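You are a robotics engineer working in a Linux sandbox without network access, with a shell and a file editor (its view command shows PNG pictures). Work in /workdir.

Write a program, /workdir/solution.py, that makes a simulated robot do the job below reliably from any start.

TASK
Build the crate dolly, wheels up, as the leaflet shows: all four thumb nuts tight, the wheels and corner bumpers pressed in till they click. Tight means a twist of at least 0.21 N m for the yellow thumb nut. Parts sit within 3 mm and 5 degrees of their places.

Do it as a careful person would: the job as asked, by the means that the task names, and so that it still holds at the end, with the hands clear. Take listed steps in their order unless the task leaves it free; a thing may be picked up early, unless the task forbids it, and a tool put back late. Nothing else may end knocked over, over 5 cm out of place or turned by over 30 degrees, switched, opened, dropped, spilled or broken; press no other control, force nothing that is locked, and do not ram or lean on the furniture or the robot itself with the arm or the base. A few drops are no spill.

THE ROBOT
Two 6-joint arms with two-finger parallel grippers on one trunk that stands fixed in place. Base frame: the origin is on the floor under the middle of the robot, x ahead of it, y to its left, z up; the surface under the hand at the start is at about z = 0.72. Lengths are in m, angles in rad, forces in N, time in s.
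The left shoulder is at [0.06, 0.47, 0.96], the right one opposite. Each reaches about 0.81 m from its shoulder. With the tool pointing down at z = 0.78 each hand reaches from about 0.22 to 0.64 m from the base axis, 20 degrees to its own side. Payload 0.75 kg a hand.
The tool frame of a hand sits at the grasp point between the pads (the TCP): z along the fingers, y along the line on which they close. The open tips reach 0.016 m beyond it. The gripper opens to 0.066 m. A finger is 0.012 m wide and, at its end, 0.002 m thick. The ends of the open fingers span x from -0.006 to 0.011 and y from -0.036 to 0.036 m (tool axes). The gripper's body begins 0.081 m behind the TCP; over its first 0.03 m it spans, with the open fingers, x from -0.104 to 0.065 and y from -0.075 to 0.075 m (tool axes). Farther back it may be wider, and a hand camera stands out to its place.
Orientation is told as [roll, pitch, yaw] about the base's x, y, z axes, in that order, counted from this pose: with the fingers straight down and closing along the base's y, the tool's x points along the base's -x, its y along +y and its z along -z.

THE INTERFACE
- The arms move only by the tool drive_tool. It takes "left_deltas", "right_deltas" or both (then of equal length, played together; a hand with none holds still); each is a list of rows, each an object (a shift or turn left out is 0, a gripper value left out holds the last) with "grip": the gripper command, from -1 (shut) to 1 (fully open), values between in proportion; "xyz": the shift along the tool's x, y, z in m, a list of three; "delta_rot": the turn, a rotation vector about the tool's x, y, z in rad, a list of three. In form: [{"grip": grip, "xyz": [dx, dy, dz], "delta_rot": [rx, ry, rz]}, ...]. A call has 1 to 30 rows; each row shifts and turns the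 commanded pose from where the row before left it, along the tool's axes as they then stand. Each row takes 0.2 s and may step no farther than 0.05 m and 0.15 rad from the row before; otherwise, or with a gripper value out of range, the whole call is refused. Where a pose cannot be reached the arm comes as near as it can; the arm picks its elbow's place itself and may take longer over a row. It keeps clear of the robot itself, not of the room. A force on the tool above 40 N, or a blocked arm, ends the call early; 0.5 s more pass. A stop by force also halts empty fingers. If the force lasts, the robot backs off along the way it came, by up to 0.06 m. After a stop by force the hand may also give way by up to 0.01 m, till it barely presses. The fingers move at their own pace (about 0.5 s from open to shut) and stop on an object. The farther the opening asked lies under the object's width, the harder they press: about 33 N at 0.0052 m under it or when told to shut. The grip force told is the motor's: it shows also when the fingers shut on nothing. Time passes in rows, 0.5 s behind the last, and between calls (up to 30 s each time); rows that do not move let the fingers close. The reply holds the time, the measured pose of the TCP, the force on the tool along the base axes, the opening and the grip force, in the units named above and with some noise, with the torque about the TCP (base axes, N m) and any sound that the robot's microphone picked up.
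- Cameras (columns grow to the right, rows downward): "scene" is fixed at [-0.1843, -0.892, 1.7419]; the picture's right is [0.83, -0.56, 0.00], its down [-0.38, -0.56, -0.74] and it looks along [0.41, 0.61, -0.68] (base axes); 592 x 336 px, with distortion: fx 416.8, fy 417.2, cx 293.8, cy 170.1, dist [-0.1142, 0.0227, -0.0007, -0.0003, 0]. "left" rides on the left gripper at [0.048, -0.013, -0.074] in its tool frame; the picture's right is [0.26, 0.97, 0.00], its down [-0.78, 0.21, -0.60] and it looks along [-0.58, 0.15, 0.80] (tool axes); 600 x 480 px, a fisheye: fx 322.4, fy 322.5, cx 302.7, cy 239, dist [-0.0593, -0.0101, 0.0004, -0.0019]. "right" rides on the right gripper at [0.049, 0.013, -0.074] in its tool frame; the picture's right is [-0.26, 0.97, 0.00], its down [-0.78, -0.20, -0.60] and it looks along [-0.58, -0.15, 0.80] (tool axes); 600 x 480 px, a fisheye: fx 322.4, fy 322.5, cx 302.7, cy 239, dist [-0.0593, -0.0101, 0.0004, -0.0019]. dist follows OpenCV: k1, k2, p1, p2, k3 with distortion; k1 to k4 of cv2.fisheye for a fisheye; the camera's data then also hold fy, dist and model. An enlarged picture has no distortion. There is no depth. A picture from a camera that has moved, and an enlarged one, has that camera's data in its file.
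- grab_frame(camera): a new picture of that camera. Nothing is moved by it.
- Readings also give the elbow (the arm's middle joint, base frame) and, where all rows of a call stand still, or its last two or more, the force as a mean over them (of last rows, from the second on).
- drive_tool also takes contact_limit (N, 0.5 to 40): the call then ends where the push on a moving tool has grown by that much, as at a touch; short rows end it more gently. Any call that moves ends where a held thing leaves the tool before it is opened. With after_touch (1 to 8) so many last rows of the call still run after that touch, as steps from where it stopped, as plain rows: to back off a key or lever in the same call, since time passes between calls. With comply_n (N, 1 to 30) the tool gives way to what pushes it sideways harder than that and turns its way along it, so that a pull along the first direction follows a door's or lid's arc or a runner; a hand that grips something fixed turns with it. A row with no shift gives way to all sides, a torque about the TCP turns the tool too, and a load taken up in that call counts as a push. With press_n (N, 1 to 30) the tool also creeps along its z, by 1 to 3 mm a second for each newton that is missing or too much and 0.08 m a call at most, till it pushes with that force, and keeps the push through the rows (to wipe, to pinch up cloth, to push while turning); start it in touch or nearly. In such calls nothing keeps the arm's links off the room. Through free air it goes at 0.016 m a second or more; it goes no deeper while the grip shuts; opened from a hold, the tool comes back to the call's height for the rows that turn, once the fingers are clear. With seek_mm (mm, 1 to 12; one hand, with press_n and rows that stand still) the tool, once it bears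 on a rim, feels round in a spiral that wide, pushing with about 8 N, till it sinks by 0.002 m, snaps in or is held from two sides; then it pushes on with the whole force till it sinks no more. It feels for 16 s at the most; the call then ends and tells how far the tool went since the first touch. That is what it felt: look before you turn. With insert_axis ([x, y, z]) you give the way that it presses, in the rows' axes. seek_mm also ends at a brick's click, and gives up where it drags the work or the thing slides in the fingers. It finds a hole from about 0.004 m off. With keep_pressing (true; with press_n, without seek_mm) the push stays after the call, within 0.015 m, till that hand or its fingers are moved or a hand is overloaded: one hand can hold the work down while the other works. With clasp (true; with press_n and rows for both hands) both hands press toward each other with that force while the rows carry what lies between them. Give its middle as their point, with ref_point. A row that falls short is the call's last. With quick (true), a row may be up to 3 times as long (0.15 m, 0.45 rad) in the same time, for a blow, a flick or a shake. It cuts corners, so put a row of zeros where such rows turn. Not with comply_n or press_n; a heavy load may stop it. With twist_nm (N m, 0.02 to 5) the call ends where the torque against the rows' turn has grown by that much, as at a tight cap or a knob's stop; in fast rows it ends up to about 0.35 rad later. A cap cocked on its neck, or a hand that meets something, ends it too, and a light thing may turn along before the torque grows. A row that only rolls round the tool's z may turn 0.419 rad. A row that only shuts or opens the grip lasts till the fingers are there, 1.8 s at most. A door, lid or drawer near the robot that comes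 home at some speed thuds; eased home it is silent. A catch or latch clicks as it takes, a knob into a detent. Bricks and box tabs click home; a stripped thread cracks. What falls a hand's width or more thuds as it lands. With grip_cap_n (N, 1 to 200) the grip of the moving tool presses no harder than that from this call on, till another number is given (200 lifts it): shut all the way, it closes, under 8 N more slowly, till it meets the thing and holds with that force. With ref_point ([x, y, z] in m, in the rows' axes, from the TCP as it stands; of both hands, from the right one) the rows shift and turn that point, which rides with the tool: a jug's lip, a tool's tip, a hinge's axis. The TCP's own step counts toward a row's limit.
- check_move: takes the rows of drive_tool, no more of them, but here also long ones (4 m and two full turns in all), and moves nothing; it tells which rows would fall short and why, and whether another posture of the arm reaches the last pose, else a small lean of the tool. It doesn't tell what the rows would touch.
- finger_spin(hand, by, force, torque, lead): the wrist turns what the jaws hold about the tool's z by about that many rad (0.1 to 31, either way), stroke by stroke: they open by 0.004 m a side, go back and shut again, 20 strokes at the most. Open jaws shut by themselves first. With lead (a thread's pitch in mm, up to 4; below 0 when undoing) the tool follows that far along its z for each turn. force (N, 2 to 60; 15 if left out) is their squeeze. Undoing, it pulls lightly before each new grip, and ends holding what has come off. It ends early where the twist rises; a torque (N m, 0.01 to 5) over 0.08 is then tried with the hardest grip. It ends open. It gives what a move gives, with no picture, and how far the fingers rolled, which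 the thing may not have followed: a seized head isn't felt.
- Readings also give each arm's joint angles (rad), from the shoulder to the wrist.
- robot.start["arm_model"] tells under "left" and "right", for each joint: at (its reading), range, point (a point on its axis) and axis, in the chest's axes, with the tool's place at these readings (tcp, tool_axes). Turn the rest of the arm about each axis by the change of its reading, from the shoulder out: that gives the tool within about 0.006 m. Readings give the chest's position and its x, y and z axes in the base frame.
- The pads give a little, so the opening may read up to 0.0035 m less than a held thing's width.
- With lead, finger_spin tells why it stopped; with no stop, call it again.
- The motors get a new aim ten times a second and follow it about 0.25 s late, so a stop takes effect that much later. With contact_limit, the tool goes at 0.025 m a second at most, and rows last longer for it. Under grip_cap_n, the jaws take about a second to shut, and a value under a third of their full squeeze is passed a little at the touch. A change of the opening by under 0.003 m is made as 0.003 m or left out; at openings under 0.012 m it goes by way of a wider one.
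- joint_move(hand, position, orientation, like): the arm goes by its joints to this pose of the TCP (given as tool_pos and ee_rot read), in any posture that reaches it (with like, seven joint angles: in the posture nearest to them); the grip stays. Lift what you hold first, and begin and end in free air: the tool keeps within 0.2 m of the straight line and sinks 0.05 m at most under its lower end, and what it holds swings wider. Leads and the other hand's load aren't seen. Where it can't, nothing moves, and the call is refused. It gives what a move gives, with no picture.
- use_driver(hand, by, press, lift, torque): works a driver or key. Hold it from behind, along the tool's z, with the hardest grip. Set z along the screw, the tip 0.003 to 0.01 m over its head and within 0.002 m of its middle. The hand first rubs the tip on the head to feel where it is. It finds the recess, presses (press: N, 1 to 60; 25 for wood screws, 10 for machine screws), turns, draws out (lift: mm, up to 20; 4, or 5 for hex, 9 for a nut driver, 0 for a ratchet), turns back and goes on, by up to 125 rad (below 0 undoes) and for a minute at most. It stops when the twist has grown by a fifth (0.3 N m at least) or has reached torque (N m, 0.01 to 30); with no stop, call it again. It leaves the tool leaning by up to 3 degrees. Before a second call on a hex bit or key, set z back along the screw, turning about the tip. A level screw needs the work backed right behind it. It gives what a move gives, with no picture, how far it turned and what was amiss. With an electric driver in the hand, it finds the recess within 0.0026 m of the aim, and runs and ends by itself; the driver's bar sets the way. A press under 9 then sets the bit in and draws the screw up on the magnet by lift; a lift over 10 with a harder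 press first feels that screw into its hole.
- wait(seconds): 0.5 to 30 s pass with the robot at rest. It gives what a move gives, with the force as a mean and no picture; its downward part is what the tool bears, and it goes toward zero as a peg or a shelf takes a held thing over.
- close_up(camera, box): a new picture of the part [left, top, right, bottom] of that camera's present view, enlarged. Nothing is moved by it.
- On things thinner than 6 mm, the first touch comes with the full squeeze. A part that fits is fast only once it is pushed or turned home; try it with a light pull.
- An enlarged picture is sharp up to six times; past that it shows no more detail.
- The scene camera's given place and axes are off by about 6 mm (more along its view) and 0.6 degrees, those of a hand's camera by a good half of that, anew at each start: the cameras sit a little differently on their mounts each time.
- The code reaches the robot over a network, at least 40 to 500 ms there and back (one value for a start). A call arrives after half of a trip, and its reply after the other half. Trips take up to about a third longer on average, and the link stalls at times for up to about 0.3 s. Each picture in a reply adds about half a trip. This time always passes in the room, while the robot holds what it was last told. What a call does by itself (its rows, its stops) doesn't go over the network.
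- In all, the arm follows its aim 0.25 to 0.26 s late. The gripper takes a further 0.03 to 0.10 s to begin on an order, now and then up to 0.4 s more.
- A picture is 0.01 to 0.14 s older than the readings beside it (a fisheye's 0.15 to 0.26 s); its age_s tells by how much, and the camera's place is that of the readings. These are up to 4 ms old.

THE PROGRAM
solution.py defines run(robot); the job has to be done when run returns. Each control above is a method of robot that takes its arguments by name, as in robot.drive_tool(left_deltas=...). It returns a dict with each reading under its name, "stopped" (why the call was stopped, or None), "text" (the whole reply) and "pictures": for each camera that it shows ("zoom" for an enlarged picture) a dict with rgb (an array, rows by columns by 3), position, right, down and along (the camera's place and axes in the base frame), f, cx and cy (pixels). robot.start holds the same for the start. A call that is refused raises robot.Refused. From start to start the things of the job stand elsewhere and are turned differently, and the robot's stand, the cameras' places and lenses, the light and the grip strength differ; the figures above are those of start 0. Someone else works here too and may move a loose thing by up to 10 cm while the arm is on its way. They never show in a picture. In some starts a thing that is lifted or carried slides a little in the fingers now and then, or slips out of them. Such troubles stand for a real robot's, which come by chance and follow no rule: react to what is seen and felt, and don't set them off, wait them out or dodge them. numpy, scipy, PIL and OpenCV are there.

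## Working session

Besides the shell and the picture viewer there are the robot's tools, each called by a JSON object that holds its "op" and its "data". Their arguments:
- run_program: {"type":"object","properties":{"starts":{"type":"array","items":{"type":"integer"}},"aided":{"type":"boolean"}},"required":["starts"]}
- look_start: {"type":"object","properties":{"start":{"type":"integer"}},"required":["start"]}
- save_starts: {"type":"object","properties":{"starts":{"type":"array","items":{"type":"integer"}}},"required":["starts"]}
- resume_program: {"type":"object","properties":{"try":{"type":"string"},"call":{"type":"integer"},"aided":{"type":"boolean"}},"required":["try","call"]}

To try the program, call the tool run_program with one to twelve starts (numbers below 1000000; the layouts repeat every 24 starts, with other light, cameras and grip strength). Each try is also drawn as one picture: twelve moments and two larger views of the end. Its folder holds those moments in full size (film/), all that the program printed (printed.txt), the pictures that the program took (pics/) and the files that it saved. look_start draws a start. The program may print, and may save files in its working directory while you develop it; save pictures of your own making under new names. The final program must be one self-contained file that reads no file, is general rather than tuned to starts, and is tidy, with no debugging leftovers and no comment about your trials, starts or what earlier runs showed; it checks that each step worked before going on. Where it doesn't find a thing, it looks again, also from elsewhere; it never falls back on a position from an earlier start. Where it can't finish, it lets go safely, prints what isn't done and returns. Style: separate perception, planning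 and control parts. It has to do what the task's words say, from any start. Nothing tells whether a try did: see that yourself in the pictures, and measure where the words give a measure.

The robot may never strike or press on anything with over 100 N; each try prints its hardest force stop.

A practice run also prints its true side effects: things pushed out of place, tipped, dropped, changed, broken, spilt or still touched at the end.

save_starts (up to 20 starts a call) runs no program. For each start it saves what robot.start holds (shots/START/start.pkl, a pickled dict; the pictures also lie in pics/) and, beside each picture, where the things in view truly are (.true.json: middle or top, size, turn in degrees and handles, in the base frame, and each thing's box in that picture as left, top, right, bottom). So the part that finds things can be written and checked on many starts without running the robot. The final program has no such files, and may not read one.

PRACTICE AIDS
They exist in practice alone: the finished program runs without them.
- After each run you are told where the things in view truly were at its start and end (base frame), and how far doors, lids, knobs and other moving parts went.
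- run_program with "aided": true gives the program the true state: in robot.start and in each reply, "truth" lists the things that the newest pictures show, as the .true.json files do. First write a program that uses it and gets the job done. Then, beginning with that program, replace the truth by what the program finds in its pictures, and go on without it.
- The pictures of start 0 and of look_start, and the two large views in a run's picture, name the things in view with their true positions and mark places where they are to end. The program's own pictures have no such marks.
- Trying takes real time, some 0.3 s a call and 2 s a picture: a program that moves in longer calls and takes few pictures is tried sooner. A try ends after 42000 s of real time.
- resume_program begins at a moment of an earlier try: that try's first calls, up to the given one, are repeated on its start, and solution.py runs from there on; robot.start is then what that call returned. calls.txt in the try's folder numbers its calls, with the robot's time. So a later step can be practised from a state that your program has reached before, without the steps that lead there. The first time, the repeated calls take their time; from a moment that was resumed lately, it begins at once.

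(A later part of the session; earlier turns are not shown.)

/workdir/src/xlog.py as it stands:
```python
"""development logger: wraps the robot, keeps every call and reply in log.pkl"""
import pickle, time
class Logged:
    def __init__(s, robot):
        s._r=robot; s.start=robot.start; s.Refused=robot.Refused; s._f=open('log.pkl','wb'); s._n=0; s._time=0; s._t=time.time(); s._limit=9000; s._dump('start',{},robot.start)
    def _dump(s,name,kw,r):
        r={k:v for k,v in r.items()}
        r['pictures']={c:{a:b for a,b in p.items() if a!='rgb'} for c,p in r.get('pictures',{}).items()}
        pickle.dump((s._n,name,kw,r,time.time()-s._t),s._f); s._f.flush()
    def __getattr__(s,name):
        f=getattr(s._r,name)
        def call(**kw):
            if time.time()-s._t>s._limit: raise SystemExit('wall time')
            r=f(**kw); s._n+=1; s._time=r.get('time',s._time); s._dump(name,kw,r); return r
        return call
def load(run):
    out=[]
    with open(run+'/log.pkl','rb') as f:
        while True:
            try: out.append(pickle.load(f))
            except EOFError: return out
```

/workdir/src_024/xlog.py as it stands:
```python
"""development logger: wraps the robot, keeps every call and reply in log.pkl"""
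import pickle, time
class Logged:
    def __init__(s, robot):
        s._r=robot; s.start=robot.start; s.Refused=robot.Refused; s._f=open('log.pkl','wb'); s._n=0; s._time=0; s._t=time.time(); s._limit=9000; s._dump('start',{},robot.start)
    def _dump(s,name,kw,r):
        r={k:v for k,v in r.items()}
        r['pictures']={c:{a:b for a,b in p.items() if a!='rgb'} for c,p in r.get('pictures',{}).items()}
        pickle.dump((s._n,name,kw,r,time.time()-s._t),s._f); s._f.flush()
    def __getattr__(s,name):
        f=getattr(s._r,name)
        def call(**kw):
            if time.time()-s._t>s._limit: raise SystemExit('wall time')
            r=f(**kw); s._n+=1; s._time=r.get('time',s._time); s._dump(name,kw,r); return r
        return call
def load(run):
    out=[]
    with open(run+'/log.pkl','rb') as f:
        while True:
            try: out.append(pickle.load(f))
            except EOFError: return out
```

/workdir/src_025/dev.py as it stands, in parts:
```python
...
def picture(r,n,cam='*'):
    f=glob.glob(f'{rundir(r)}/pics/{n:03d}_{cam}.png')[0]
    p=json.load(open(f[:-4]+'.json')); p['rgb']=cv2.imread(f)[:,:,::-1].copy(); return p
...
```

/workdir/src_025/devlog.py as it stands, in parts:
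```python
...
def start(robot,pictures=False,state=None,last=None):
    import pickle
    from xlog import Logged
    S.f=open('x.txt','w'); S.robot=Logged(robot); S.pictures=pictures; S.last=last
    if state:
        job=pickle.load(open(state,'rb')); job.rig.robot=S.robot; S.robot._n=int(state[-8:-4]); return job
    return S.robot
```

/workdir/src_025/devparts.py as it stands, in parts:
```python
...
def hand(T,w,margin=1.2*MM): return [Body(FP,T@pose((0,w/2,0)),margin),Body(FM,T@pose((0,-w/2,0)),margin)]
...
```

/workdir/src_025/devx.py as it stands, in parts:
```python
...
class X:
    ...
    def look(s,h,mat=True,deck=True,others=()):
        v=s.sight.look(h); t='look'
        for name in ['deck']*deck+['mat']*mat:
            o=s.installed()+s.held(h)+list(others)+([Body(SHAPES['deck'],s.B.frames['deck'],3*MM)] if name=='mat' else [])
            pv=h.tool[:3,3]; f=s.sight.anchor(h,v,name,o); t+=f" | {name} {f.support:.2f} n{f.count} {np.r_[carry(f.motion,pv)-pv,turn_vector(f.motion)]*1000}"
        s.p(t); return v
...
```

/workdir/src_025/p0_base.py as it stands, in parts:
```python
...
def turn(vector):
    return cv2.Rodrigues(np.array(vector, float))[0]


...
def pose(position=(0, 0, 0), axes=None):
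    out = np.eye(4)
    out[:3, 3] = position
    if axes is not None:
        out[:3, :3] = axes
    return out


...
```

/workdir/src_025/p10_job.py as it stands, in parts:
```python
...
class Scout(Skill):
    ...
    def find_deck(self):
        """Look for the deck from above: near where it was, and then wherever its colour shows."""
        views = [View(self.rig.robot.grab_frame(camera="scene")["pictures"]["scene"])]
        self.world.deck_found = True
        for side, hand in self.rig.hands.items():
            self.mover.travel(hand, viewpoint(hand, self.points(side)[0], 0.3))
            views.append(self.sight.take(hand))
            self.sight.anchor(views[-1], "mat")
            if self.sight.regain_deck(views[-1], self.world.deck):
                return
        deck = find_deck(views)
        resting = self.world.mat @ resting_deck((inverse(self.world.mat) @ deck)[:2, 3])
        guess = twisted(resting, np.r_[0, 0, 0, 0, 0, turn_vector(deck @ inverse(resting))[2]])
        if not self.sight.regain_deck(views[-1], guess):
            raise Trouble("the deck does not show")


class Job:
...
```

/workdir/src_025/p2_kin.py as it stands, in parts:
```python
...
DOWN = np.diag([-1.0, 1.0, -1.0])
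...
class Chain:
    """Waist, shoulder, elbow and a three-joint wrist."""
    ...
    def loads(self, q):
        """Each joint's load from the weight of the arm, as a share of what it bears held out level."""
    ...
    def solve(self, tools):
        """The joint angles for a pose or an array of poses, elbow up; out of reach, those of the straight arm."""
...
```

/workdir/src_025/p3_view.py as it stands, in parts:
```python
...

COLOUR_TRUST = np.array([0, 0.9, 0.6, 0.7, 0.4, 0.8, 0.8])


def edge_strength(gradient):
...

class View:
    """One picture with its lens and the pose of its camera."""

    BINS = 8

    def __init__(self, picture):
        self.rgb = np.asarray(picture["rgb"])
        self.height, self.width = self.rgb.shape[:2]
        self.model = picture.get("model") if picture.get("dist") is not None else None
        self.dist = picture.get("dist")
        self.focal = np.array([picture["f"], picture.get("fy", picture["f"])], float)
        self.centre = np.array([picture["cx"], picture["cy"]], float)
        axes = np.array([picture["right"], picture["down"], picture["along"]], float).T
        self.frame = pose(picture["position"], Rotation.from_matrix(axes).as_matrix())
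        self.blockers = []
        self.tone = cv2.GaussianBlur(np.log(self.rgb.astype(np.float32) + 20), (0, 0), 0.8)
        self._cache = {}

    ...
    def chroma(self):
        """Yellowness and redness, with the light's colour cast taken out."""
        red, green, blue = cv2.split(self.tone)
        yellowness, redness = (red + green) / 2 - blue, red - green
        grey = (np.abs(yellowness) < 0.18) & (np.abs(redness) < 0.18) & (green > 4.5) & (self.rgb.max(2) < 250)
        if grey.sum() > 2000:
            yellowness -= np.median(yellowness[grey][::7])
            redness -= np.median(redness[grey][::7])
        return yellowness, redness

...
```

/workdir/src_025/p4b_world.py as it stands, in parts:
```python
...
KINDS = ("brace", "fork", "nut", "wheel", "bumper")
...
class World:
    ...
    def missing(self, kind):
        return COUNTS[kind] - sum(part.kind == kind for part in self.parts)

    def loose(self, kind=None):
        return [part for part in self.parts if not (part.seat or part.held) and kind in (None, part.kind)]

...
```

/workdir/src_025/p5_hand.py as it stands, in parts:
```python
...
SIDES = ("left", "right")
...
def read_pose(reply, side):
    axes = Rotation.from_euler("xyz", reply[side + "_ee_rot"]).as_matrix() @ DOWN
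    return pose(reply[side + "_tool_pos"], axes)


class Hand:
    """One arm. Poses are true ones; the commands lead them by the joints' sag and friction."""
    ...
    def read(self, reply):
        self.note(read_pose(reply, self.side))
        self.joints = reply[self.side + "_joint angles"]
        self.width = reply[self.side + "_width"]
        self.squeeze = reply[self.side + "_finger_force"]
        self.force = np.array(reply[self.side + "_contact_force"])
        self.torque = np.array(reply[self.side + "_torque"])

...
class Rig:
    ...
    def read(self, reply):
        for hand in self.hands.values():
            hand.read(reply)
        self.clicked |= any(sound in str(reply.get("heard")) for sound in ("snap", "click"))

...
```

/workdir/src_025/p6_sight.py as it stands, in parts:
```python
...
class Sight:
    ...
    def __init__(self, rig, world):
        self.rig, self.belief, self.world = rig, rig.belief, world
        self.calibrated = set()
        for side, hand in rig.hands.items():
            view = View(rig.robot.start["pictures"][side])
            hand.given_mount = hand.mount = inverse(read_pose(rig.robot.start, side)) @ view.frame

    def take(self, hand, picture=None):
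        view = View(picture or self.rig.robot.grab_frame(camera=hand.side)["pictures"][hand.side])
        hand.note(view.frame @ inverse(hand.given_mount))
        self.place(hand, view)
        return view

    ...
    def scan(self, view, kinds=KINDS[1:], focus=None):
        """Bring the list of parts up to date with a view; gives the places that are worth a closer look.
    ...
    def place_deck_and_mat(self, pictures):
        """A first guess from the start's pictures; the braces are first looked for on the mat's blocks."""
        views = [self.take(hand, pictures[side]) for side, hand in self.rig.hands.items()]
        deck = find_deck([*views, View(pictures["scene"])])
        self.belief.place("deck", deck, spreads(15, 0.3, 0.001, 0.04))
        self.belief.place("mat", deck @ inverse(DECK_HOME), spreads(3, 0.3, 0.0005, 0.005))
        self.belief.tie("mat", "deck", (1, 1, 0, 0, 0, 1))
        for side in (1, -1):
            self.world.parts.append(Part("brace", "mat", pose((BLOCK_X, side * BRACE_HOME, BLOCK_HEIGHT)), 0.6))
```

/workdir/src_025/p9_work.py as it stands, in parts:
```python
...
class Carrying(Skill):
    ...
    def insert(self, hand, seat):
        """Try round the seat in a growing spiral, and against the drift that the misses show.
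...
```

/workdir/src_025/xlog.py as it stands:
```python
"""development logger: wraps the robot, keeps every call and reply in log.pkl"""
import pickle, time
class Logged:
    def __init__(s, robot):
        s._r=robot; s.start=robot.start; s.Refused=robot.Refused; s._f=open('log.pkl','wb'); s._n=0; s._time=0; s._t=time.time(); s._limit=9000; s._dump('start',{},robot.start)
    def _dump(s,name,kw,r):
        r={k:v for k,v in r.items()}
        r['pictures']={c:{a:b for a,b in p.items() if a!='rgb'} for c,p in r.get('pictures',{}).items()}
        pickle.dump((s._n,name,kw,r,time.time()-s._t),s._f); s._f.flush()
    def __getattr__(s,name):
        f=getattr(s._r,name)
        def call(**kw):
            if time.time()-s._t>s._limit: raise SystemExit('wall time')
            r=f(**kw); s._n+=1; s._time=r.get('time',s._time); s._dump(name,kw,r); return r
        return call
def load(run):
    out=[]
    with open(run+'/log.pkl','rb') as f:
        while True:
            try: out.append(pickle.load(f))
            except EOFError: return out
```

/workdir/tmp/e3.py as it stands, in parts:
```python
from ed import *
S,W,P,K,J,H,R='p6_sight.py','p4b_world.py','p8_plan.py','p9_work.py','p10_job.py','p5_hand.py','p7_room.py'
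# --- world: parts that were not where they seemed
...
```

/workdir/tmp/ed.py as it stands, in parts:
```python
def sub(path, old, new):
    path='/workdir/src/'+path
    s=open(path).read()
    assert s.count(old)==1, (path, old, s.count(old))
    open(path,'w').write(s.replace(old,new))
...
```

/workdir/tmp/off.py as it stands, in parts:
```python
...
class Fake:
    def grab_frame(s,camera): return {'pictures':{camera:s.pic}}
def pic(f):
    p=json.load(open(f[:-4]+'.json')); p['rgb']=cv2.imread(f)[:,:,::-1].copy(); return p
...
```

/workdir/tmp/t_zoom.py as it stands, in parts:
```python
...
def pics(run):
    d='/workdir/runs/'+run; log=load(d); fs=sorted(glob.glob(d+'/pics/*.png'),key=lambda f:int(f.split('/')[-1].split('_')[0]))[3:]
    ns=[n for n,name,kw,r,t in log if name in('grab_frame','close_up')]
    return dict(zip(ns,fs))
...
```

View /workdir/tmp/a.png

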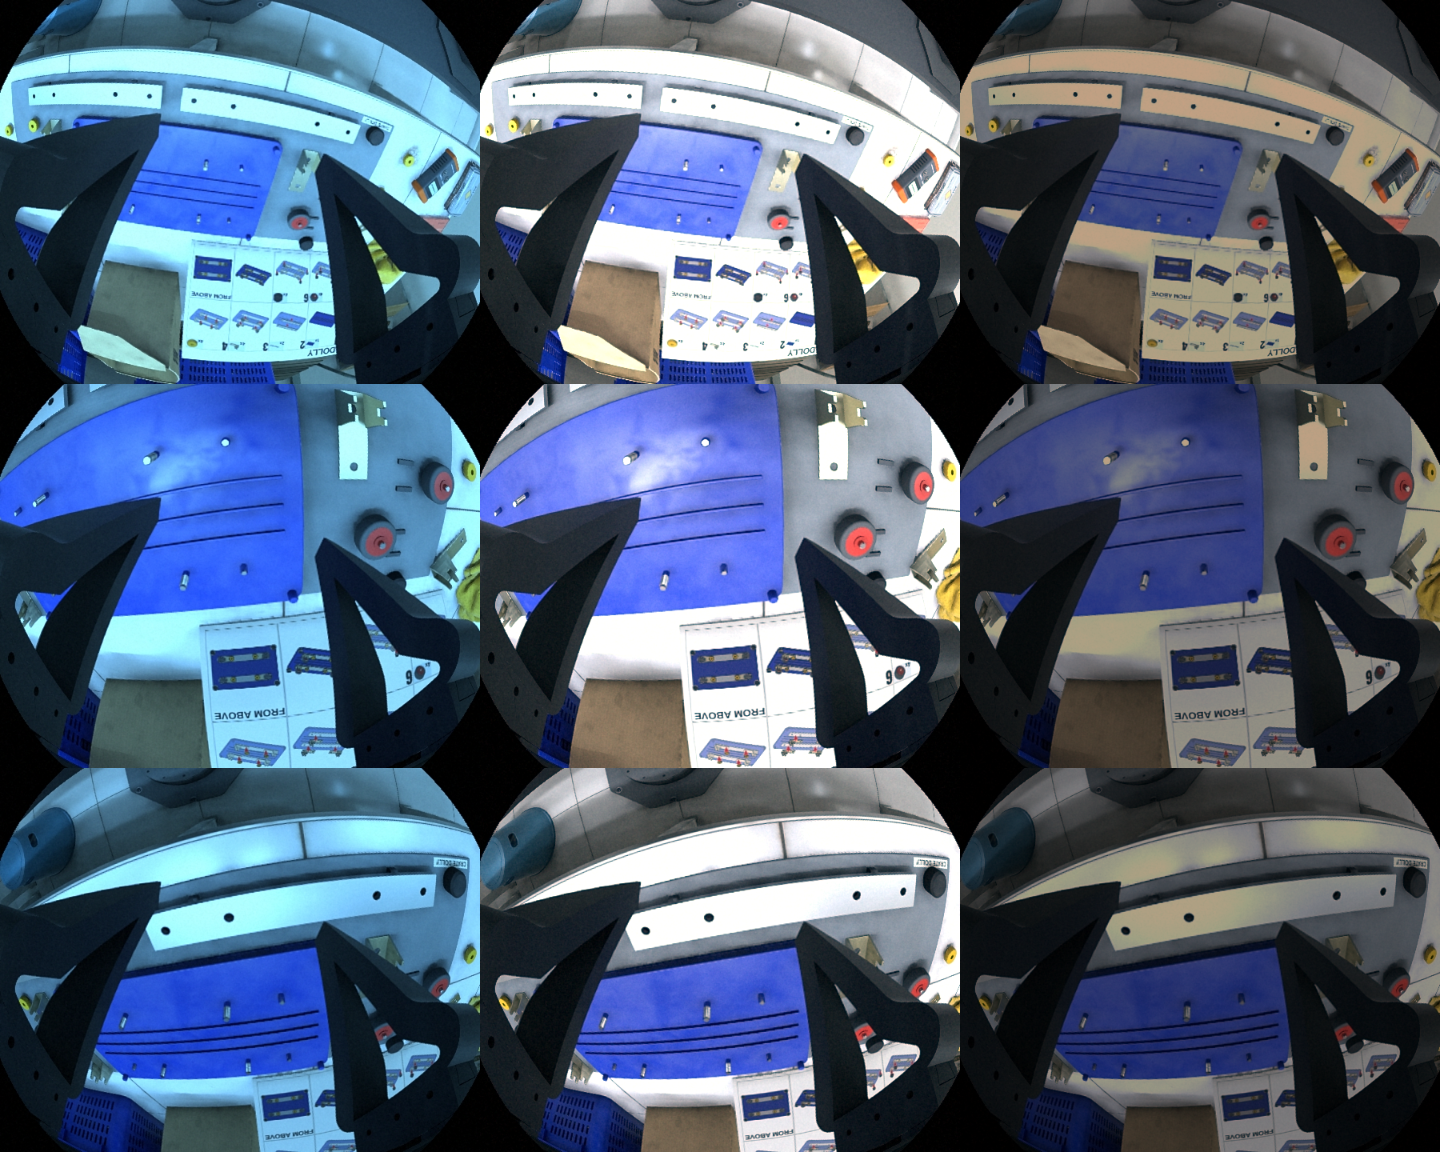

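```bash
cd /workdir/tmp; cat ed.py; cat > e1.py <<'EOF'
from ed import *
sub('p3_view.py','''class View:
    """One picture with its lens and the pose of its camera."""

    BINS = 8

    def __init__(self, picture):
        self.rgb = np.asarray(picture["rgb"])
''','''def white_balance(picture):
    """Gains for red, green and blue that turn the commonest tint of a picture's light parts into grey."""
    pixels = np.asarray(picture["rgb"], float)[::3, ::3].reshape(-1, 3)
    pixels = pixels[(pixels.max(1) < CLIPPED) & (pixels.min(1) > 30)]
    red, _, blue = np.log(pixels / pixels[:, 1:2]).T
    tints = np.arange(-0.8, 0.81, 0.02)
    counts = np.histogram2d(red, blue, bins=tints - 0.01, weights=pixels.min(1) ** 2)[0]
    column, row = cv2.minMaxLoc(cv2.GaussianBlur(counts, (0, 0), 2))[3]
    return np.exp([-tints[row], 0, -tints[column]])


class View:
    """One picture with its lens and the pose of its camera."""

    BINS = 8

    def __init__(self, picture, gains=(1, 1, 1)):
        self.rgb, self.gains = np.asarray(picture["rgb"]), np.float32(gains)
''')
sub('p3_view.py','''COLOUR_TRUST = np.array([0, 0.9, 0.6, 0.7, 0.4, 0.8, 0.8])
''','''COLOUR_TRUST = np.array([0, 0.9, 0.6, 0.7, 0.4, 0.8, 0.8])
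CLIPPED = 248
''')
sub('p3_view.py','''        """Yellowness and redness, with the light's colour cast taken out."""
        red, green, blue = cv2.split(self.tone)
        yellowness, redness = (red + green) / 2 - blue, red - green
        grey = (np.abs(yellowness) < 0.18) & (np.abs(redness) < 0.18) & (green > 4.5) & (self.rgb.max(2) < 250)
''','''        """Yellowness and redness without the camera's and the light's cast; a clipped channel counts as the lightest."""
        balanced, clipped = self.rgb * self.gains, self.rgb >= CLIPPED
        red, green, blue = cv2.split(tones(np.where(clipped, balanced.max(2, keepdims=True), balanced)))
        yellowness, redness = (red + green) / 2 - blue, red - green
        grey = (np.abs(yellowness) < 0.15) & (np.abs(redness) < 0.15) & (green > 4.5) & ~clipped.any(2)
''')
sub('p3_view.py','''        self.tone = cv2.GaussianBlur(np.log(self.rgb.astype(np.float32) + 20), (0, 0), 0.8)
''','''        self.tone = tones(self.rgb)
''')
sub('p3_view.py','''def white_balance(picture):''','''def tones(rgb):
    return cv2.GaussianBlur(np.log(rgb.astype(np.float32) + 20), (0, 0), 0.8)


def white_balance(picture):''')
sub('p6_sight.py','''        self.calibrated = set()
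        for side''','''        self.calibrated = set()
        self.gains = {camera: white_balance(picture) for camera, picture in rig.robot.start["pictures"].items()}
        for side''')
sub('p6_sight.py','''    def take(self, hand, picture=None):
        view = View(picture or self.rig.robot.grab_frame(camera=hand.side)["pictures"][hand.side])
''','''    def grab(self, camera, picture=None):
        return View(picture or self.rig.robot.grab_frame(camera=camera)["pictures"][camera], self.gains[camera])

    def take(self, hand, picture=None):
        view = self.grab(hand.side, picture)
''')
sub('p6_sight.py','''View(pictures["scene"])''','''self.grab("scene", pictures["scene"])''')
sub('p10_job.py','''View(self.rig.robot.grab_frame(camera="scene")["pictures"]["scene"])''','''self.sight.grab("scene")''')
EOF
python3 e1.py; grep -n "View(" ../src/p*.py; cat t_v.py; cat lv.sh; cat calls.py
```

```text
def sub(path, old, new):
    path='/workdir/src/'+path
    s=open(path).read()
    assert s.count(old)==1, (path, old, s.count(old))
    open(path,'w').write(s.replace(old,new))
def between(path, a, b, new):
    path='/workdir/src/'+path
    s=open(path).read()
    assert s.count(a)==1, (path, a, s.count(a))
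    i=s.index(a); j=s.index(b,i+1) if b else len(s)
    open(path,'w').write(s[:i]+new+s[j:])
../src/p6_sight.py:129:            view = View(rig.robot.start["pictures"][side])
../src/p6_sight.py:133:        return View(picture or self.rig.robot.grab_frame(camera=camera)["pictures"][camera], self.gains[camera])
# t_v.py RUN_startS:call ... -> a.png : deck + all parts overlay, as believed offline
from off import *
ims=[];lab=[]
for a in sys.argv[1:]:
    run,n=a.split(':'); job,v=at(run,int(n))
    ims.append(overlay(v,[job.world.body('deck'),*[job.world.body(p) for p in job.world.parts if p.seat]],())); lab.append(a)
montage(ims,'a.png',min(3,len(ims)),640,lab)
#!/bin/bash
# lv.sh RUN A B [grep -v pattern]
awk -v a=$2 -v b=$3 '$1>=a && $1<=b' /workdir/runs/$1/x.txt | grep -v -E "${4:-anchor}" | cut -c1-${5:-130} | awk '{k=$1" "$2; if($2=="refit" && k==p){next}; p=k; print}'
import sys; sys.path.insert(0,'/workdir/src')
from xlog import load
import numpy as np
np.set_printoptions(precision=1,suppress=True,linewidth=220)
run,side,a,b=sys.argv[1],sys.argv[2],int(sys.argv[3]),int(sys.argv[4])
for n,name,kw,r,t in load('/workdir/runs/'+run):
    if a<=n<=b:
        if name=='grab_frame': print(n,'pic'); continue
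        rows=kw.get(side+'_deltas') or []
        sh=np.sum([x.get('xyz',[0,0,0]) for x in rows],0)*1000 if rows else ''; ro=np.sum([x.get('delta_rot',[0,0,0]) for x in rows],0)*1000 if rows else ''
        g=[round(x['grip'],2) for x in rows if 'grip' in x]
        print(n,name[:5],'t%.1f'%r['time'],len(rows),g or '',sh,ro,{k:v for k,v in kw.items() if k in('seek_mm','press_n')} or '','| p',np.array(r[side+'_tool_pos'])*1000,'F',np.array(r[side+'_contact_force']),'Mz %.2f'%r[side+'_torque'][2],'w %.1f'%(r[side+'_width']*1000),'q6 %.3f'%r[side+'_joint angles'][5],(r.get('stopped') or '')[:60],r.get('heard') or '')
```

```bash
cd /workdir/tmp; cat > t_wb2.py <<'EOF'
from off import *
import p3_view
def tint(p,c):
    if c is None: return p
    p=dict(p); p['rgb']=np.clip(p['rgb']*np.exp(c),0,255).astype(np.uint8); return p
def survey(run,c=None):
    d='/workdir/runs/'+run; P=pics(run); L=list(load(d))
    r=Fake(); r.start=dict(L[0][3]); r.start['pictures']={cam:tint(pic(d+'/pics/000_%s.png'%cam),c) for cam in('left','right','scene')}
    job=Job(r); job.sight.place_deck_and_mat(r.start['pictures'])
    first=min(int(f[-8:-4]) for f in glob.glob(d+'/s[0-9]*.pkl')); sh=[]
    for n,name,kw,rep,t in L[1:first+1]:
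        if name=='grab_frame':
            r.pic=tint(pic(P[n]),c); v=job.sight.look(job.rig.hands[kw['camera']]); job.sight.scan(v); sh.append(v.shows_deck)
        else: job.rig.read(rep)
    return job,sh
if __name__=='__main__':
  for run in sys.argv[1:]:
    for c in (None,)+(((-.3,.15,.38),(.3,-.12,-.4)) if '112' not in run else ()):
        job,sh=survey(run,c)
        print(run,c,{k:np.log(g).round(2).tolist()[::2] for k,g in job.sight.gains.items()},sum(sh),'missing',[job.world.missing(k) for k in KINDS],'score',[round(float(np.mean([p.score for p in job.world.loose(k)])),2) for k in KINDS[1:]],flush=True)
EOF
(python3 t_wb2.py 026_start112 026_start108 026_start109 026_start110 026_start111 026_start113 > o1.txt 2>&1 &  python3 t_wb2.py 026_start114 026_start115 026_start116 026_start117 026_start118 026_start119 > o2.txt 2>&1; wait); cat o1.txt o2.txt
```

```text
026_start112 None {'left': [0.46, -0.2], 'right': [-0.04, 0.02], 'scene': [-0.04, 0.02]} 10 missing [0, 0, 0, 0, 0] score [0.53, 0.76, 0.76, 0.93]
026_start108 None {'left': [-0.0, 0.02], 'right': [-0.02, 0.02], 'scene': [0.02, 0.02]} 10 missing [0, 0, 0, 1, 0] score [0.54, 0.8, 0.81, 0.94]
026_start108 (-0.3, 0.15, 0.38) {'left': [0.5, -0.26], 'right': [0.42, -0.2], 'scene': [0.46, -0.2]} 10 missing [0, 0, 0, 1, 0] score [0.55, 0.79, 0.81, 0.95]
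026_start108 (0.3, -0.12, -0.4) {'left': [-0.38, 0.26], 'right': [-0.46, 0.32], 'scene': [-0.42, 0.3]} 10 missing [0, 0, 0, 1, 0] score [0.53, 0.79, 0.81, 0.94]
026_start109 None {'left': [-0.02, 0.08], 'right': [-0.02, 0.08], 'scene': [-0.06, 0.08]} 10 missing [0, 0, 0, 0, 0] score [0.51, 0.69, 0.7, 0.92]
026_start109 (-0.3, 0.15, 0.38) {'left': [0.44, -0.16], 'right': [0.44, -0.16], 'scene': [0.4, -0.14]} 10 missing [0, 0, 0, 0, 0] score [0.5, 0.69, 0.7, 0.92]
026_start109 (0.3, -0.12, -0.4) {'left': [-0.4, 0.34], 'right': [-0.42, 0.34], 'scene': [-0.48, 0.36]} 10 missing [0, 0, 0, 0, 0] score [0.5, 0.69, 0.7, 0.92]
026_start110 None {'left': [-0.06, 0.08], 'right': [-0.02, 0.06], 'scene': [-0.0, 0.06]} 10 missing [0, 0, 0, 1, 0] score [0.55, 0.74, 0.81, 0.88]
026_start110 (-0.3, 0.15, 0.38) {'left': [0.38, -0.12], 'right': [0.42, -0.16], 'scene': [0.44, -0.16]} 10 missing [0, 0, 0, 1, 0] score [0.52, 0.74, 0.81, 0.88]
026_start110 (0.3, -0.12, -0.4) {'left': [-0.48, 0.38], 'right': [-0.46, 0.36], 'scene': [-0.42, 0.36]} 10 missing [0, 0, 0, 0, 0] score [0.56, 0.74, 0.77, 0.88]
026_start111 None {'left': [-0.0, 0.06], 'right': [-0.0, 0.04], 'scene': [-0.04, 0.08]} 10 missing [0, 0, 0, 0, 0] score [0.52, 0.75, 0.78, 0.92]
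026_start111 (-0.3, 0.15, 0.38) {'left': [0.46, -0.16], 'right': [0.44, -0.18], 'scene': [0.4, -0.14]} 10 missing [0, 0, 0, 0, 0] score [0.51, 0.75, 0.78, 0.92]
026_start111 (0.3, -0.12, -0.4) {'left': [-0.42, 0.34], 'right': [-0.44, 0.34], 'scene': [-0.46, 0.36]} 10 missing [0, 0, 0, 0, 0] score [0.53, 0.74, 0.77, 0.92]
026_start113 None {'left': [-0.02, -0.0], 'right': [-0.04, 0.04], 'scene': [-0.02, 0.04]} 10 missing [0, 0, 0, 0, 0] score [0.53, 0.71, 0.76, 0.93]
026_start113 (-0.3, 0.15, 0.38) {'left': [0.42, -0.22], 'right': [0.42, -0.2], 'scene': [0.42, -0.18]} 10 missing [0, 0, 0, 0, 0] score [0.52, 0.7, 0.76, 0.93]
026_start113 (0.3, -0.12, -0.4) {'left': [-0.44, 0.28], 'right': [-0.46, 0.32], 'scene': [-0.44, 0.34]} 10 missing [0, 0, 0, 0, 0] score [0.52, 0.72, 0.76, 0.93]
026_start114 None {'left': [-0.04, 0.02], 'right': [-0.04, 0.02], 'scene': [-0.04, 0.06]} 10 missing [0, 1, 0, 0, 0] score [0.52, 0.74, 0.73, 0.94]
026_start114 (-0.3, 0.15, 0.38) {'left': [0.4, -0.2], 'right': [0.4, -0.2], 'scene': [0.4, -0.16]} 10 missing [0, 1, 0, 0, 0] score [0.53, 0.74, 0.72, 0.94]
026_start114 (0.3, -0.12, -0.4) {'left': [-0.46, 0.3], 'right': [-0.46, 0.3], 'scene': [-0.46, 0.34]} 10 missing [0, 1, 0, 0, 0] score [0.52, 0.74, 0.73, 0.94]
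026_start115 None {'left': [-0.02, -0.0], 'right': [-0.08, 0.02], 'scene': [0.02, -0.0]} 10 missing [0, 0, 2, 0, 0] score [0.59, 0.76, 0.74, 0.89]
026_start115 (-0.3, 0.15, 0.38) {'left': [0.42, -0.22], 'right': [0.36, -0.18], 'scene': [0.46, -0.22]} 10 missing [0, 0, 2, 0, 0] score [0.54, 0.77, 0.74, 0.89]
026_start115 (0.3, -0.12, -0.4) {'left': [-0.44, 0.28], 'right': [-0.48, 0.28], 'scene': [-0.42, 0.3]} 10 missing [0, 0, 2, 0, 0] score [0.58, 0.75, 0.74, 0.89]
026_start116 None {'left': [0.02, 0.02], 'right': [-0.0, -0.0], 'scene': [-0.02, 0.02]} 10 missing [0, 0, 0, 0, 0] score [0.49, 0.69, 0.79, 0.93]
026_start116 (-0.3, 0.15, 0.38) {'left': [0.46, -0.2], 'right': [0.48, -0.26], 'scene': [0.42, -0.18]} 10 missing [0, 0, 0, 0, 0] score [0.5, 0.68, 0.79, 0.92]
026_start116 (0.3, -0.12, -0.4) {'left': [-0.4, 0.3], 'right': [-0.4, 0.26], 'scene': [-0.44, 0.32]} 10 missing [0, 0, 0, 0, 0] score [0.5, 0.7, 0.78, 0.94]
026_start117 None {'left': [-0.02, 0.08], 'right': [-0.02, 0.04], 'scene': [-0.02, 0.08]} 10 missing [0, 0, 0, 0, 0] score [0.54, 0.74, 0.73, 0.91]
026_start117 (-0.3, 0.15, 0.38) {'left': [0.42, -0.14], 'right': [0.44, -0.18], 'scene': [0.42, -0.14]} 10 missing [0, 0, 0, 0, 0] score [0.53, 0.74, 0.73, 0.9]
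026_start117 (0.3, -0.12, -0.4) {'left': [-0.46, 0.38], 'right': [-0.44, 0.32], 'scene': [-0.44, 0.36]} 10 missing [0, 0, 0, 0, 0] score [0.56, 0.72, 0.73, 0.91]
026_start118 None {'left': [-0.0, -0.0], 'right': [-0.0, -0.0], 'scene': [0.04, -0.02]} 10 missing [0, 0, 0, 0, 0] score [0.56, 0.74, 0.75, 0.89]
026_start118 (-0.3, 0.15, 0.38) {'left': [0.44, -0.2], 'right': [0.46, -0.24], 'scene': [0.48, -0.24]} 10 missing [0, 0, 0, 0, 0] score [0.53, 0.72, 0.75, 0.89]
026_start118 (0.3, -0.12, -0.4) {'left': [-0.42, 0.3], 'right': [-0.4, 0.26], 'scene': [-0.4, 0.26]} 10 missing [0, 0, 0, 0, 0] score [0.55, 0.75, 0.75, 0.87]
026_start119 None {'left': [-0.04, 0.1], 'right': [-0.04, 0.06], 'scene': [-0.08, 0.1]} 10 missing [0, 0, 0, 0, 0] score [0.57, 0.83, 0.79, 0.93]
026_start119 (-0.3, 0.15, 0.38) {'left': [0.42, -0.12], 'right': [0.44, -0.18], 'scene': [0.36, -0.12]} 10 missing [0, 0, 0, 0, 0] score [0.58, 0.82, 0.8, 0.93]
026_start119 (0.3, -0.12, -0.4) {'left': [-0.44, 0.36], 'right': [-0.44, 0.32], 'scene': [-0.52, 0.4]} 10 missing [0, 0, 0, 0, 0] score [0.57, 0.83, 0.79, 0.93]
```

```bash
cd /workdir/tmp; grep -n "on nut 3[0-9]" ../runs/02[3-6]_*/x.txt | cut -c1-150; grep -h "on nut" ../runs/02[3-6]_*/x.txt | awk '{print int($4*2)/2}' | sort -n | uniq -c
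```

```text
../runs/026_start115/x.txt:957:882   on nut 34.20 [  0.8  -4.7   7.8 -11.7  -5.4  10.2]
      5 27.5
    434 28
    955 28.5
     14 29
      1 34
```

```bash
cd /workdir/tmp; bash lv.sh 026_start115 860 890; python3 calls.py 026_start115 left 868 886 | cut -c1-200; cat ../src/p2_kin.py | sed -n 1,82p
```

```text
860   turn -0.98 lag 4 twist 0.02 [-1.3  2.6  9.2] 28.00 [-2.4 -0.2 -0.1]
861   turn -0.68 lag 2 twist 0.01 [ 2.4 -2.1 10.1] 28.00 [-2.5  0.5 -0.1]
862   turn -0.38 lag 5 twist 0.02 [-8.6 12.5  7.7] 28.00 [-2.2  0.7  0. ]
863   turn -0.08 lag 1 twist 0.03 [ 5.2 -6.8 11.8] 28.00 [-1.9  1.2 -0. ]
864   turn 0.22 lag 2 twist 0.04 [  6.6 -10.    9.6] 28.00 [-1.5  1.3  0.1]
865   turn 0.52 lag 4 twist 0.05 [ 6.9 -9.4  8.5] 28.00 [-0.9  1.3  0.3]
866   turn 0.82 lag 3 twist 0.03 [-1.2  1.2  7.1] 28.00 [-0.3  1.4  0.3]
867   turn 1.12 lag 6 twist 0.04 [0.1 0.8 7.6] 28.00 [0.2 1.2 0.3]
868   turn 1.42 lag 3 twist 0.04 [-4.2  5.   6.8] 28.00 [0.6 0.9 0.4]
869   turn 1.72 lag 4 twist 0.06 [-3.5  6.9  7.6] 28.00 [0.7 0.3 0.6]
870   turn 2.02 lag 8 twist 0.06 [  7.7 -10.7   9.3] 28.00 [0.9 0.1 0.6]
871   turn 2.32 lag 5 twist 0.05 [ 5.3 -6.6 11.3] 28.00 [ 0.7 -0.3  0.7]
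872   turn 2.62 lag 6 twist 0.01 [-7.7 13.1 10. ] 28.00 [ 0.4 -1.   0.8]
873   turn 2.70 lag 1 twist 0.06 [ 1.8 -3.1 11.4] 28.00 [ 0.2 -1.1  0.9]
878   refit nut 0.64 105 [-0.6  0.3 -1.2 -2.7 -4.5  0.7]
878   verify nut near left [0.6 1.1 5.3]
882   on nut 34.20 [  0.8  -4.7   7.8 -11.7  -5.4  10.2]
883   turn -2.62 lag -9 twist -0.16 [-10.9  16.3   2.9] 33.00 [ 1.  -3.7  7.7]
884   turn -2.32 lag 76 twist 0.69 [-4.6  7.2 -0.5] 32.80 [-0.1 -2.7  7.6]
887   refit nut 0.73 91 [-0.7  0.7 -0.7 -1.5  0.4  0.3]
887   verify nut near left [0.9 0.4 1.6]
887   helper 11.20 [ 1.4  1.  -0.3] [ -1.5  -0.1   0.5  -6.8   9.6 -11.6]
889 CHECKPOINT t=1371 cpu=112
889 STEP Shift(station=(-0.135, -0.055), pitch=8)
890 go left 25 [305.  500.  955.7] lean 0 q [ 1.2 -3.1 22.5 -0.3 11.8  1.7] miss [-0.9  1.7 -4.8 -4.9  0.9 -5.6]
868 drive t1344.0 4  [-0.1 -1.3 -0.2] [  6.4  -0.5 299.9]  | p [383.  -17.9 785.2] F [-4.2  5.   6.8] Mz 0.06 w 28.0 q6 1.337  
869 drive t1345.4 4  [-0.  -1.2 -0.2] [  6.4  -0.4 300. ]  | p [382.1 -16.2 785. ] F [-3.5  6.9  7.6] Mz 0.07 w 28.0 q6 1.344  
870 drive t1346.8 4  [ 0.4 -1.4 -0.2] [  7.2   1.6 300.5]  | p [381.5 -14.7 785. ] F [  7.7 -10.7   9.3] Mz 0.04 w 28.0 q6 1.351  
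871 drive t1348.3 4  [ 0.1 -1.3 -0.1] [  6.7  -0.1 300.1]  | p [381.6 -13.  784.8] F [ 5.3 -6.6 11.3] Mz 0.03 w 28.0 q6 1.365  
872 drive t1349.7 4  [-0.  -1.3 -0.1] [  6.5  -0.4 300. ]  | p [382.3 -10.9 784.6] F [-7.7 13.1 10. ] Mz 0.03 w 28.0 q6 1.370  
873 drive t1350.7 2  [-0.  -0.4 -0. ] [ 1.8 -0.1 84.2]  | p [382.6 -10.5 784.5] F [ 1.8 -3.1 11.4] Mz 0.06 w 28.0 q6 1.370  
874 drive t1352.1 3 [0.27] [  5.7   2.1 -16. ] [-9.1 23.5 -3.3]  | p [384.5 -13.5 789.3] F [-8.3 11.6 -0.2] Mz 0.03 w 42.0 q6 1.374  
875 drive t1353.1 2  [ 3.   0.9 -9. ] [-16.8  25.3  -1.4]  | p [384.3 -13.5 783.3] F [ 12.4 -17.6  -4.1] Mz -0.05 w 42.0 q6 1.347  
876 drive t1354.0 2  [-3.7 -1.6 -1.2] [  4.8 -16.4  -7.5]  | p [381.5  -9.8 784.2] F [ 4.7 -6.3 -4.5] Mz 0.01 w 42.0 q6 1.363  
877 drive t1357.7 15  [12.1 25.4 -0.9] [ -136.1    37.7 -5397.6]  | p [387.3  -9.7 790.7] F [  9.1 -13.7  -3.3] Mz -0.04 w 42.0 q6 1.361  
878 pic
879 drive t1359.1 2  [-5.9  0.7 27.4] [-15.6 -28.1   3.4]  | p [385.7  -8.1 778.8] F [ 1.1 -2.1  3.1] Mz -0.01 w 42.0 q6 1.339  
880 drive t1360.1 2  [  8.8  -4.  -21.9] [21.6 37.9  0.2]  | p [389.3 -12.1 786.9] F [-3.1  5.  -1.8] Mz 0.03 w 42.0 q6 1.346  
881 drive t1361.1 2  [-9.5  5.  19.6] [-21.5 -41.8  -4.9]  | p [385.   -5.8 776.2] F [ 3.1 -4.8  0.9] Mz -0.03 w 42.0 q6 1.337  
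882 drive t1362.1 1 [-1.0] [0 0 0] [0 0 0]  | p [386.5  -4.9 775.7] F [ 4.3 -3.7  2.9] Mz -0.21 w 34.2 q6 1.335  
883 drive t1363.1 2  [ 2.5 -1.4 -1. ] [ 9.   3.5 89.1]  | p [386.6  -5.8 775.8] F [-10.9  16.3   2.9] Mz -0.15 w 33.0 q6 1.344  
884 drive t1364.5 4  [ 1.3 -2.5 -0.6] [ 12.9   6.5 299.7]  | p [389.2  -6.8 775.9] F [-4.6  7.2 -0.5] Mz 0.69 w 32.8 q6 1.342  
885 drive t1365.9 3 [0.27] [-0.2 -1.1 -6.8] [  4.7   3.2 -78.9]  | p [389.5  -6.9 776.1] F [-1.7  2.7 -1.1] Mz -0.01 w 42.0 q6 1.340  
886 drive t1367.7 6  [  3.6  -1.3 -48.3] [16.1 14.6 -2.3]  | p [390.6  -7.4 812.6] F [ 2.3 -3.5 -5. ] Mz -0.02 w 42.0 q6 1.415  
from p0_base import *
# ======================================================================
# Kinematics of one arm
# ======================================================================

DOWN = np.diag([-1.0, 1.0, -1.0])


def about_y(angle):
    c, s = math.cos(angle), math.sin(angle)
    return np.array([[c, 0, s], [0, 1, 0], [-s, 0, c]])


def about_z(angle):
    c, s = math.cos(angle), math.sin(angle)
    return np.array([[c, -s, 0], [s, c, 0], [0, 0, 1]])


class Chain:
    """Waist, shoulder, elbow and a three-joint wrist."""

    UPPER, FORE, HAND, CRANK = 0.3059, 0.3000, 0.1997, 0.1974
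    LOW = np.array([-3.0, -1.75, 0.25, -3.0, 0.2, -3.0])
    HIGH = np.array([3.0, 1.22, 3.0, 3.0, 2.17, 3.0])

    def __init__(self, shoulder):
        self.shoulder = np.array(shoulder, float)

    def links(self, q):
        """The tool's pose, and a point on each joint's axis with that axis."""
        waist = about_z(q[0])
        fore = waist @ about_y(q[1] + q[2])
        rolled = fore @ about_z(q[3])
        tool = rolled @ about_y(q[4]) @ about_z(q[5])
        elbow = self.shoulder + self.UPPER * (waist @ about_y(q[1] + self.CRANK))[:, 2]
        wrist = elbow + self.FORE * fore[:, 2]
        points = np.array([self.shoulder, self.shoulder, elbow, wrist, wrist, wrist])
        axes = np.array([EZ, waist[:, 1], waist[:, 1], fore[:, 2], rolled[:, 1], tool[:, 2]])
        return pose(wrist + self.HAND * tool[:, 2], tool), points, axes

    def forward(self, q):
        return self.links(q)[0]

    def jacobian(self, q):
        tool, points, axes = self.links(q)
        return np.vstack([np.cross(axes, tool[:3, 3] - points).T, axes.T])

    def loads(self, q):
        """Each joint's load from the weight of the arm, as a share of what it bears held out level."""
        tool, points, axes = self.links(q)
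        hand = points[3] + 0.1 * tool[:3, 2]
        moments = np.zeros((6, 3))
        moments[1:5] = hand - points[1:5]
        moments[1:3] += 0.8 * ((points[2] + points[3]) / 2 - points[1:3])
        moments[1] += 0.8 * 0.7 * (points[2] - points[1])
        return (np.cross(moments, -EZ) * axes).sum(1) / (1, 1.24, 0.52, 0.1, 0.1, 1)

    def wrist(self, tools):
        return tools[..., :3, 3] - self.HAND * tools[..., :3, 2] - self.shoulder

    def stretch(self, tools):
        """How far the wrist is from the shoulder."""
        return np.linalg.norm(self.wrist(tools), axis=-1)

    def solve(self, tools):
        """The joint angles for a pose or an array of poses, elbow up; out of reach, those of the straight arm."""
        x, y, z = np.moveaxis(self.wrist(tools), -1, 0)
        bend = (x * x + y * y + z * z - self.UPPER ** 2 - self.FORE ** 2) / (2 * self.UPPER * self.FORE)
        bend = np.arccos(np.clip(bend, -1, 1))
        lift = np.arctan2(np.hypot(x, y), z) - np.arctan2(
            self.FORE * np.sin(bend), self.UPPER + self.FORE * np.cos(bend))
        waist = np.arctan2(y, x)
        c, s, cw, sw = np.cos(lift + bend), np.sin(lift + bend), np.cos(waist), np.sin(waist)
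        fore = np.stack([cw * c, sw * c, -s, -sw, cw, 0 * c, cw * s, sw * s, c], -1)
        rest = fore.reshape(*np.shape(x), 3, 3) @ tools[..., :3, :3]
        return np.stack([waist, lift - self.CRANK, bend + self.CRANK,
                         np.arctan2(rest[..., 1, 2], rest[..., 0, 2]),
                         np.arccos(np.clip(rest[..., 2, 2], -1, 1)),
                         np.arctan2(rest[..., 2, 1], -rest[..., 2, 0])], -1)

    def allows(self, q, margin=0.0):
        return np.all((q > self.LOW + margin) & (q < self.HIGH - margin), axis=-1)
```

```bash
cd /workdir/tmp; cat > jd.py <<'EOF'
import sys,glob,pickle,os
sys.path.insert(0,'/workdir/src')
from p5_hand import *
from xlog import load
np.set_printoptions(precision=1,suppress=True,linewidth=220)
def joints(run):
    """per drive call: n, side, commanded joint path, q before, q after, still rows, force, width, squeeze"""
    cache='/workdir/runs/%s/jd.pkl'%run
    if os.path.exists(cache): return pickle.load(open(cache,'rb'))
    out=[]; L=list(load('/workdir/runs/'+run)); st=L[0][3]
    ch={s:Chain(np.array(st['chest position'])+st['arm_model'][s]['point'][1]) for s in SIDES}
    cmd={s:read_pose(st,s) for s in SIDES}; q={s:ch[s].solve(cmd[s]) for s in SIDES}
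    for n,name,kw,r,t in L[1:]:
        if name=='grab_frame': continue
        for s in SIDES:
            after=ch[s].solve(read_pose(r,s))
            if name=='joint_move' and kw['hand']==s:
                cmd[s]=pose(kw['position'],Rotation.from_euler('xyz',kw['orientation']).as_matrix()@DOWN)
            rows=kw.get(s+'_deltas')
            if rows:
                path=[ch[s].solve(cmd[s])]
                for x in rows:
                    cmd[s]=cmd[s]@pose(x.get('xyz',(0,0,0)),turn(np.array(x.get('delta_rot',(0,0,0)),float)))
                    path.append(ch[s].solve(cmd[s]))
                out.append(dict(n=n,side=s,path=np.array(path),q0=q[s],q1=after,F=np.array(r[s+'_contact_force']),M=np.array(r[s+'_torque']),w=r[s+'_width'],sq=r[s+'_finger_force'],grip=any('grip' in x for x in rows),odd=bool(r['stopped']) or 'seek_mm' in kw,chain=ch[s].shoulder))
            q[s]=after
    pickle.dump(out,open(cache,'wb')); return out
def model(e):
    ch=Chain(e['chain']); loads=ch.loads(e['q1'])
    return Hand.SAG[0]+Hand.SAG[1]*loads, Hand.BAND[0]+Hand.BAND[1]*np.abs(loads)
if __name__=='__main__':
    run,side,a,b=sys.argv[1],sys.argv[2],int(sys.argv[3]),int(sys.argv[4])
    for e in joints(run):
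        if e['side']==side and a<=e['n']<=b:
            sag,band=model(e)
            print(e['n'],len(e['path'])-1,'dc',(e['path'][-1]-e['path'][0])[:5]*1000,'dq',(e['q1']-e['q0'])[:5]*1000,'c-q-sag',((e['path'][-1]-e['q1']-sag)*1000)[:5],'band',band[1:3]*1000)
EOF
python3 jd.py 026_start115 left 822 882 | awk '$1<842 || $1>872'
```

```text
822 3 dc [ -0.7  -6.5 -11.3  -3.4  -6.3] dq [-0.3  0.5 -1.1  1.1 -2.1] c-q-sag [ 2.1  5.  -3.3 -2.7 -3.3] band [15.9  5.5]
823 15 dc [ -5.  -18.5   1.4  17.7   9.1] dq [-3.1 -4.9  5.  15.8  7.2] c-q-sag [ 0.2 -8.7 -6.9 -0.7 -1.4] band [15.9  5.5]
825 2 dc [  5.6  36.7 -15.8   1.7  -0.6] dq [  0.2  15.2 -30.8   1.7   7.9] c-q-sag [ 5.6 12.9  8.1 -0.7 -9.9] band [16.   5.5]
826 2 dc [  1.8 -33.4  20.2  -0.4 -10.3] dq [  2.3  -3.4  15.7  -1.5 -10.6] c-q-sag [  5.1 -17.2  12.6   0.4  -9.7] band [16.   5.5]
827 2 dc [-2.  -2.9  3.3  2.8  7.9] dq [-0.4 -3.5  6.7  0.8  4.4] c-q-sag [  3.4 -16.6   9.1   2.4  -6.2] band [15.9  5.5]
828 1 dc [0. 0. 0. 0. 0.] dq [ 0.2 -2.1  3.4  1.4 -2.9] c-q-sag [  3.3 -14.5   5.7   1.   -3.3] band [15.9  5.5]
829 15 dc [ -1.   28.    2.5 -17.8  -3.1] dq [ -0.8  -2.7  10.4 -19.   -7.8] c-q-sag [ 3.  16.2 -2.1  2.2  1.4] band [15.9  5.5]
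830 3 dc [ -0.5 -15.8   5.1  -2.1  -9.7] dq [ -0.   -2.2  15.9  -0.2 -13.5] c-q-sag [  2.5   2.5 -12.9   0.3   5.2] band [15.9  5.5]
831 2 dc [  0.6  18.  -20.   -1.9  12.4] dq [ -0.2  -1.6 -10.1   1.1   6.6] c-q-sag [  3.3  22.1 -22.8  -2.7  11. ] band [15.9  5.5]
832 15 dc [ 1.   3.  -9.8 18.4  8.1] dq [  1.3  12.1 -19.2  17.   10.5] c-q-sag [  3.   13.1 -13.3  -1.3   8.6] band [15.9  5.5]
834 2 dc [ -1.4 -35.7  26.   -1.2  -8.8] dq [  0.2 -17.7  28.1  -0.6  -7.1] c-q-sag [  1.4  -5.  -15.4  -2.    7. ] band [15.9  5.5]
835 2 dc [ -2.1  33.1 -22.4   0.3   7.4] dq [-0.  -1.  -7.9 -3.8  2.3] c-q-sag [ -0.6  29.2 -29.9   2.1  12. ] band [15.9  5.5]
836 2 dc [-1.2  5.7 -6.9  4.7  2. ] dq [-0.6  1.9 -2.   6.8 -0.6] c-q-sag [ -1.3  33.  -34.7  -0.   14.7] band [15.9  5.5]
837 1 dc [0. 0. 0. 0. 0.] dq [ 0.   4.4 -8.3 -1.7  7.1] c-q-sag [ -1.3  28.6 -26.4   1.6   7.6] band [15.9  5.5]
838 15 dc [ -0.2   9.    3.  -19.7   0.2] dq [  0.5  10.2 -15.8 -18.9  -5.4] c-q-sag [-1.9 27.5 -7.6  0.8 13.2] band [16.   5.5]
839 3 dc [  3.6 -16.9 -10.7  -0.4  -9.5] dq [ 0.5 -2.7  0.8 -0.4 -2.6] c-q-sag [  1.3  13.3 -19.    0.8   6.3] band [16.   5.5]
840 2 dc [ -3.9 -23.   23.   -2.5  12.7] dq [-0.7  1.5  6.8 -0.3 14.4] c-q-sag [ -1.9 -11.3  -2.9  -1.4   4.7] band [15.9  5.5]
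841 15 dc [-0.6 -1.5  0.6 19.7 -3.9] dq [ -1.6 -11.   15.3  20.   -2.3] c-q-sag [ -0.9  -1.9 -17.6  -1.7   3.1] band [15.9  5.5]
873 2 dc [-0.  -0.  -0.1  1.7  0.9] dq [ 0.3  0.7 -1.   1.5  1.6] c-q-sag [ -2.   22.9   8.5  -1.  -11.1] band [16.1  5.5]
874 3 dc [  2.1 -12.9 -28.2   0.5  15.9] dq [ -0.3  -0.6 -15.3  -0.    3.1] c-q-sag [ 0.3 10.7 -4.3 -0.5  1.7] band [16.1  5.5]
875 2 dc [  3.5 -29.5  28.7  -6.8 -28.6] dq [  0.3   0.1  20.4  -2.3 -26.5] c-q-sag [  3.5 -18.9   4.   -5.   -0.4] band [16.1  5.5]
876 2 dc [ 0.9 -5.5  7.3 -1.6 15.3] dq [ 1.2 -6.9 11.2 -4.2 14.5] c-q-sag [  3.2 -17.6   0.1  -2.3   0.4] band [16.   5.5]
877 15 dc [-0.9 -1.3 -0.2 20.6 -5.9] dq [ 0.8 -9.2 -5.  22.1 -2. ] c-q-sag [ 1.4 -9.7  4.9 -3.8 -3.5] band [16.1  5.5]
879 2 dc [  1.2  46.6   1.4  -0.5 -15.6] dq [ -0.3  11.7  17.6  -1.4 -22.8] c-q-sag [  2.9  25.2 -11.4  -2.8   3.7] band [16.   5.5]
880 2 dc [  0.6 -22.6 -29.    1.    7.9] dq [  1.1  -2.7 -22.5  -0.1   6.1] c-q-sag [  2.3   5.3 -17.8  -1.8   5.5] band [16.1  5.5]
881 2 dc [-1.9 22.1 23.5  1.1  1.4] dq [ 0.   1.7 33.5  0.6 -8.9] c-q-sag [  0.4  25.5 -28.   -1.3  15.8] band [16.   5.5]
882 1 dc [0. 0. 0. 0. 0.] dq [ 1.9  0.9 -0.1  3.2 -1.2] c-q-sag [ -1.5  24.7 -27.8  -4.5  17.1] band [16.   5.5]
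```

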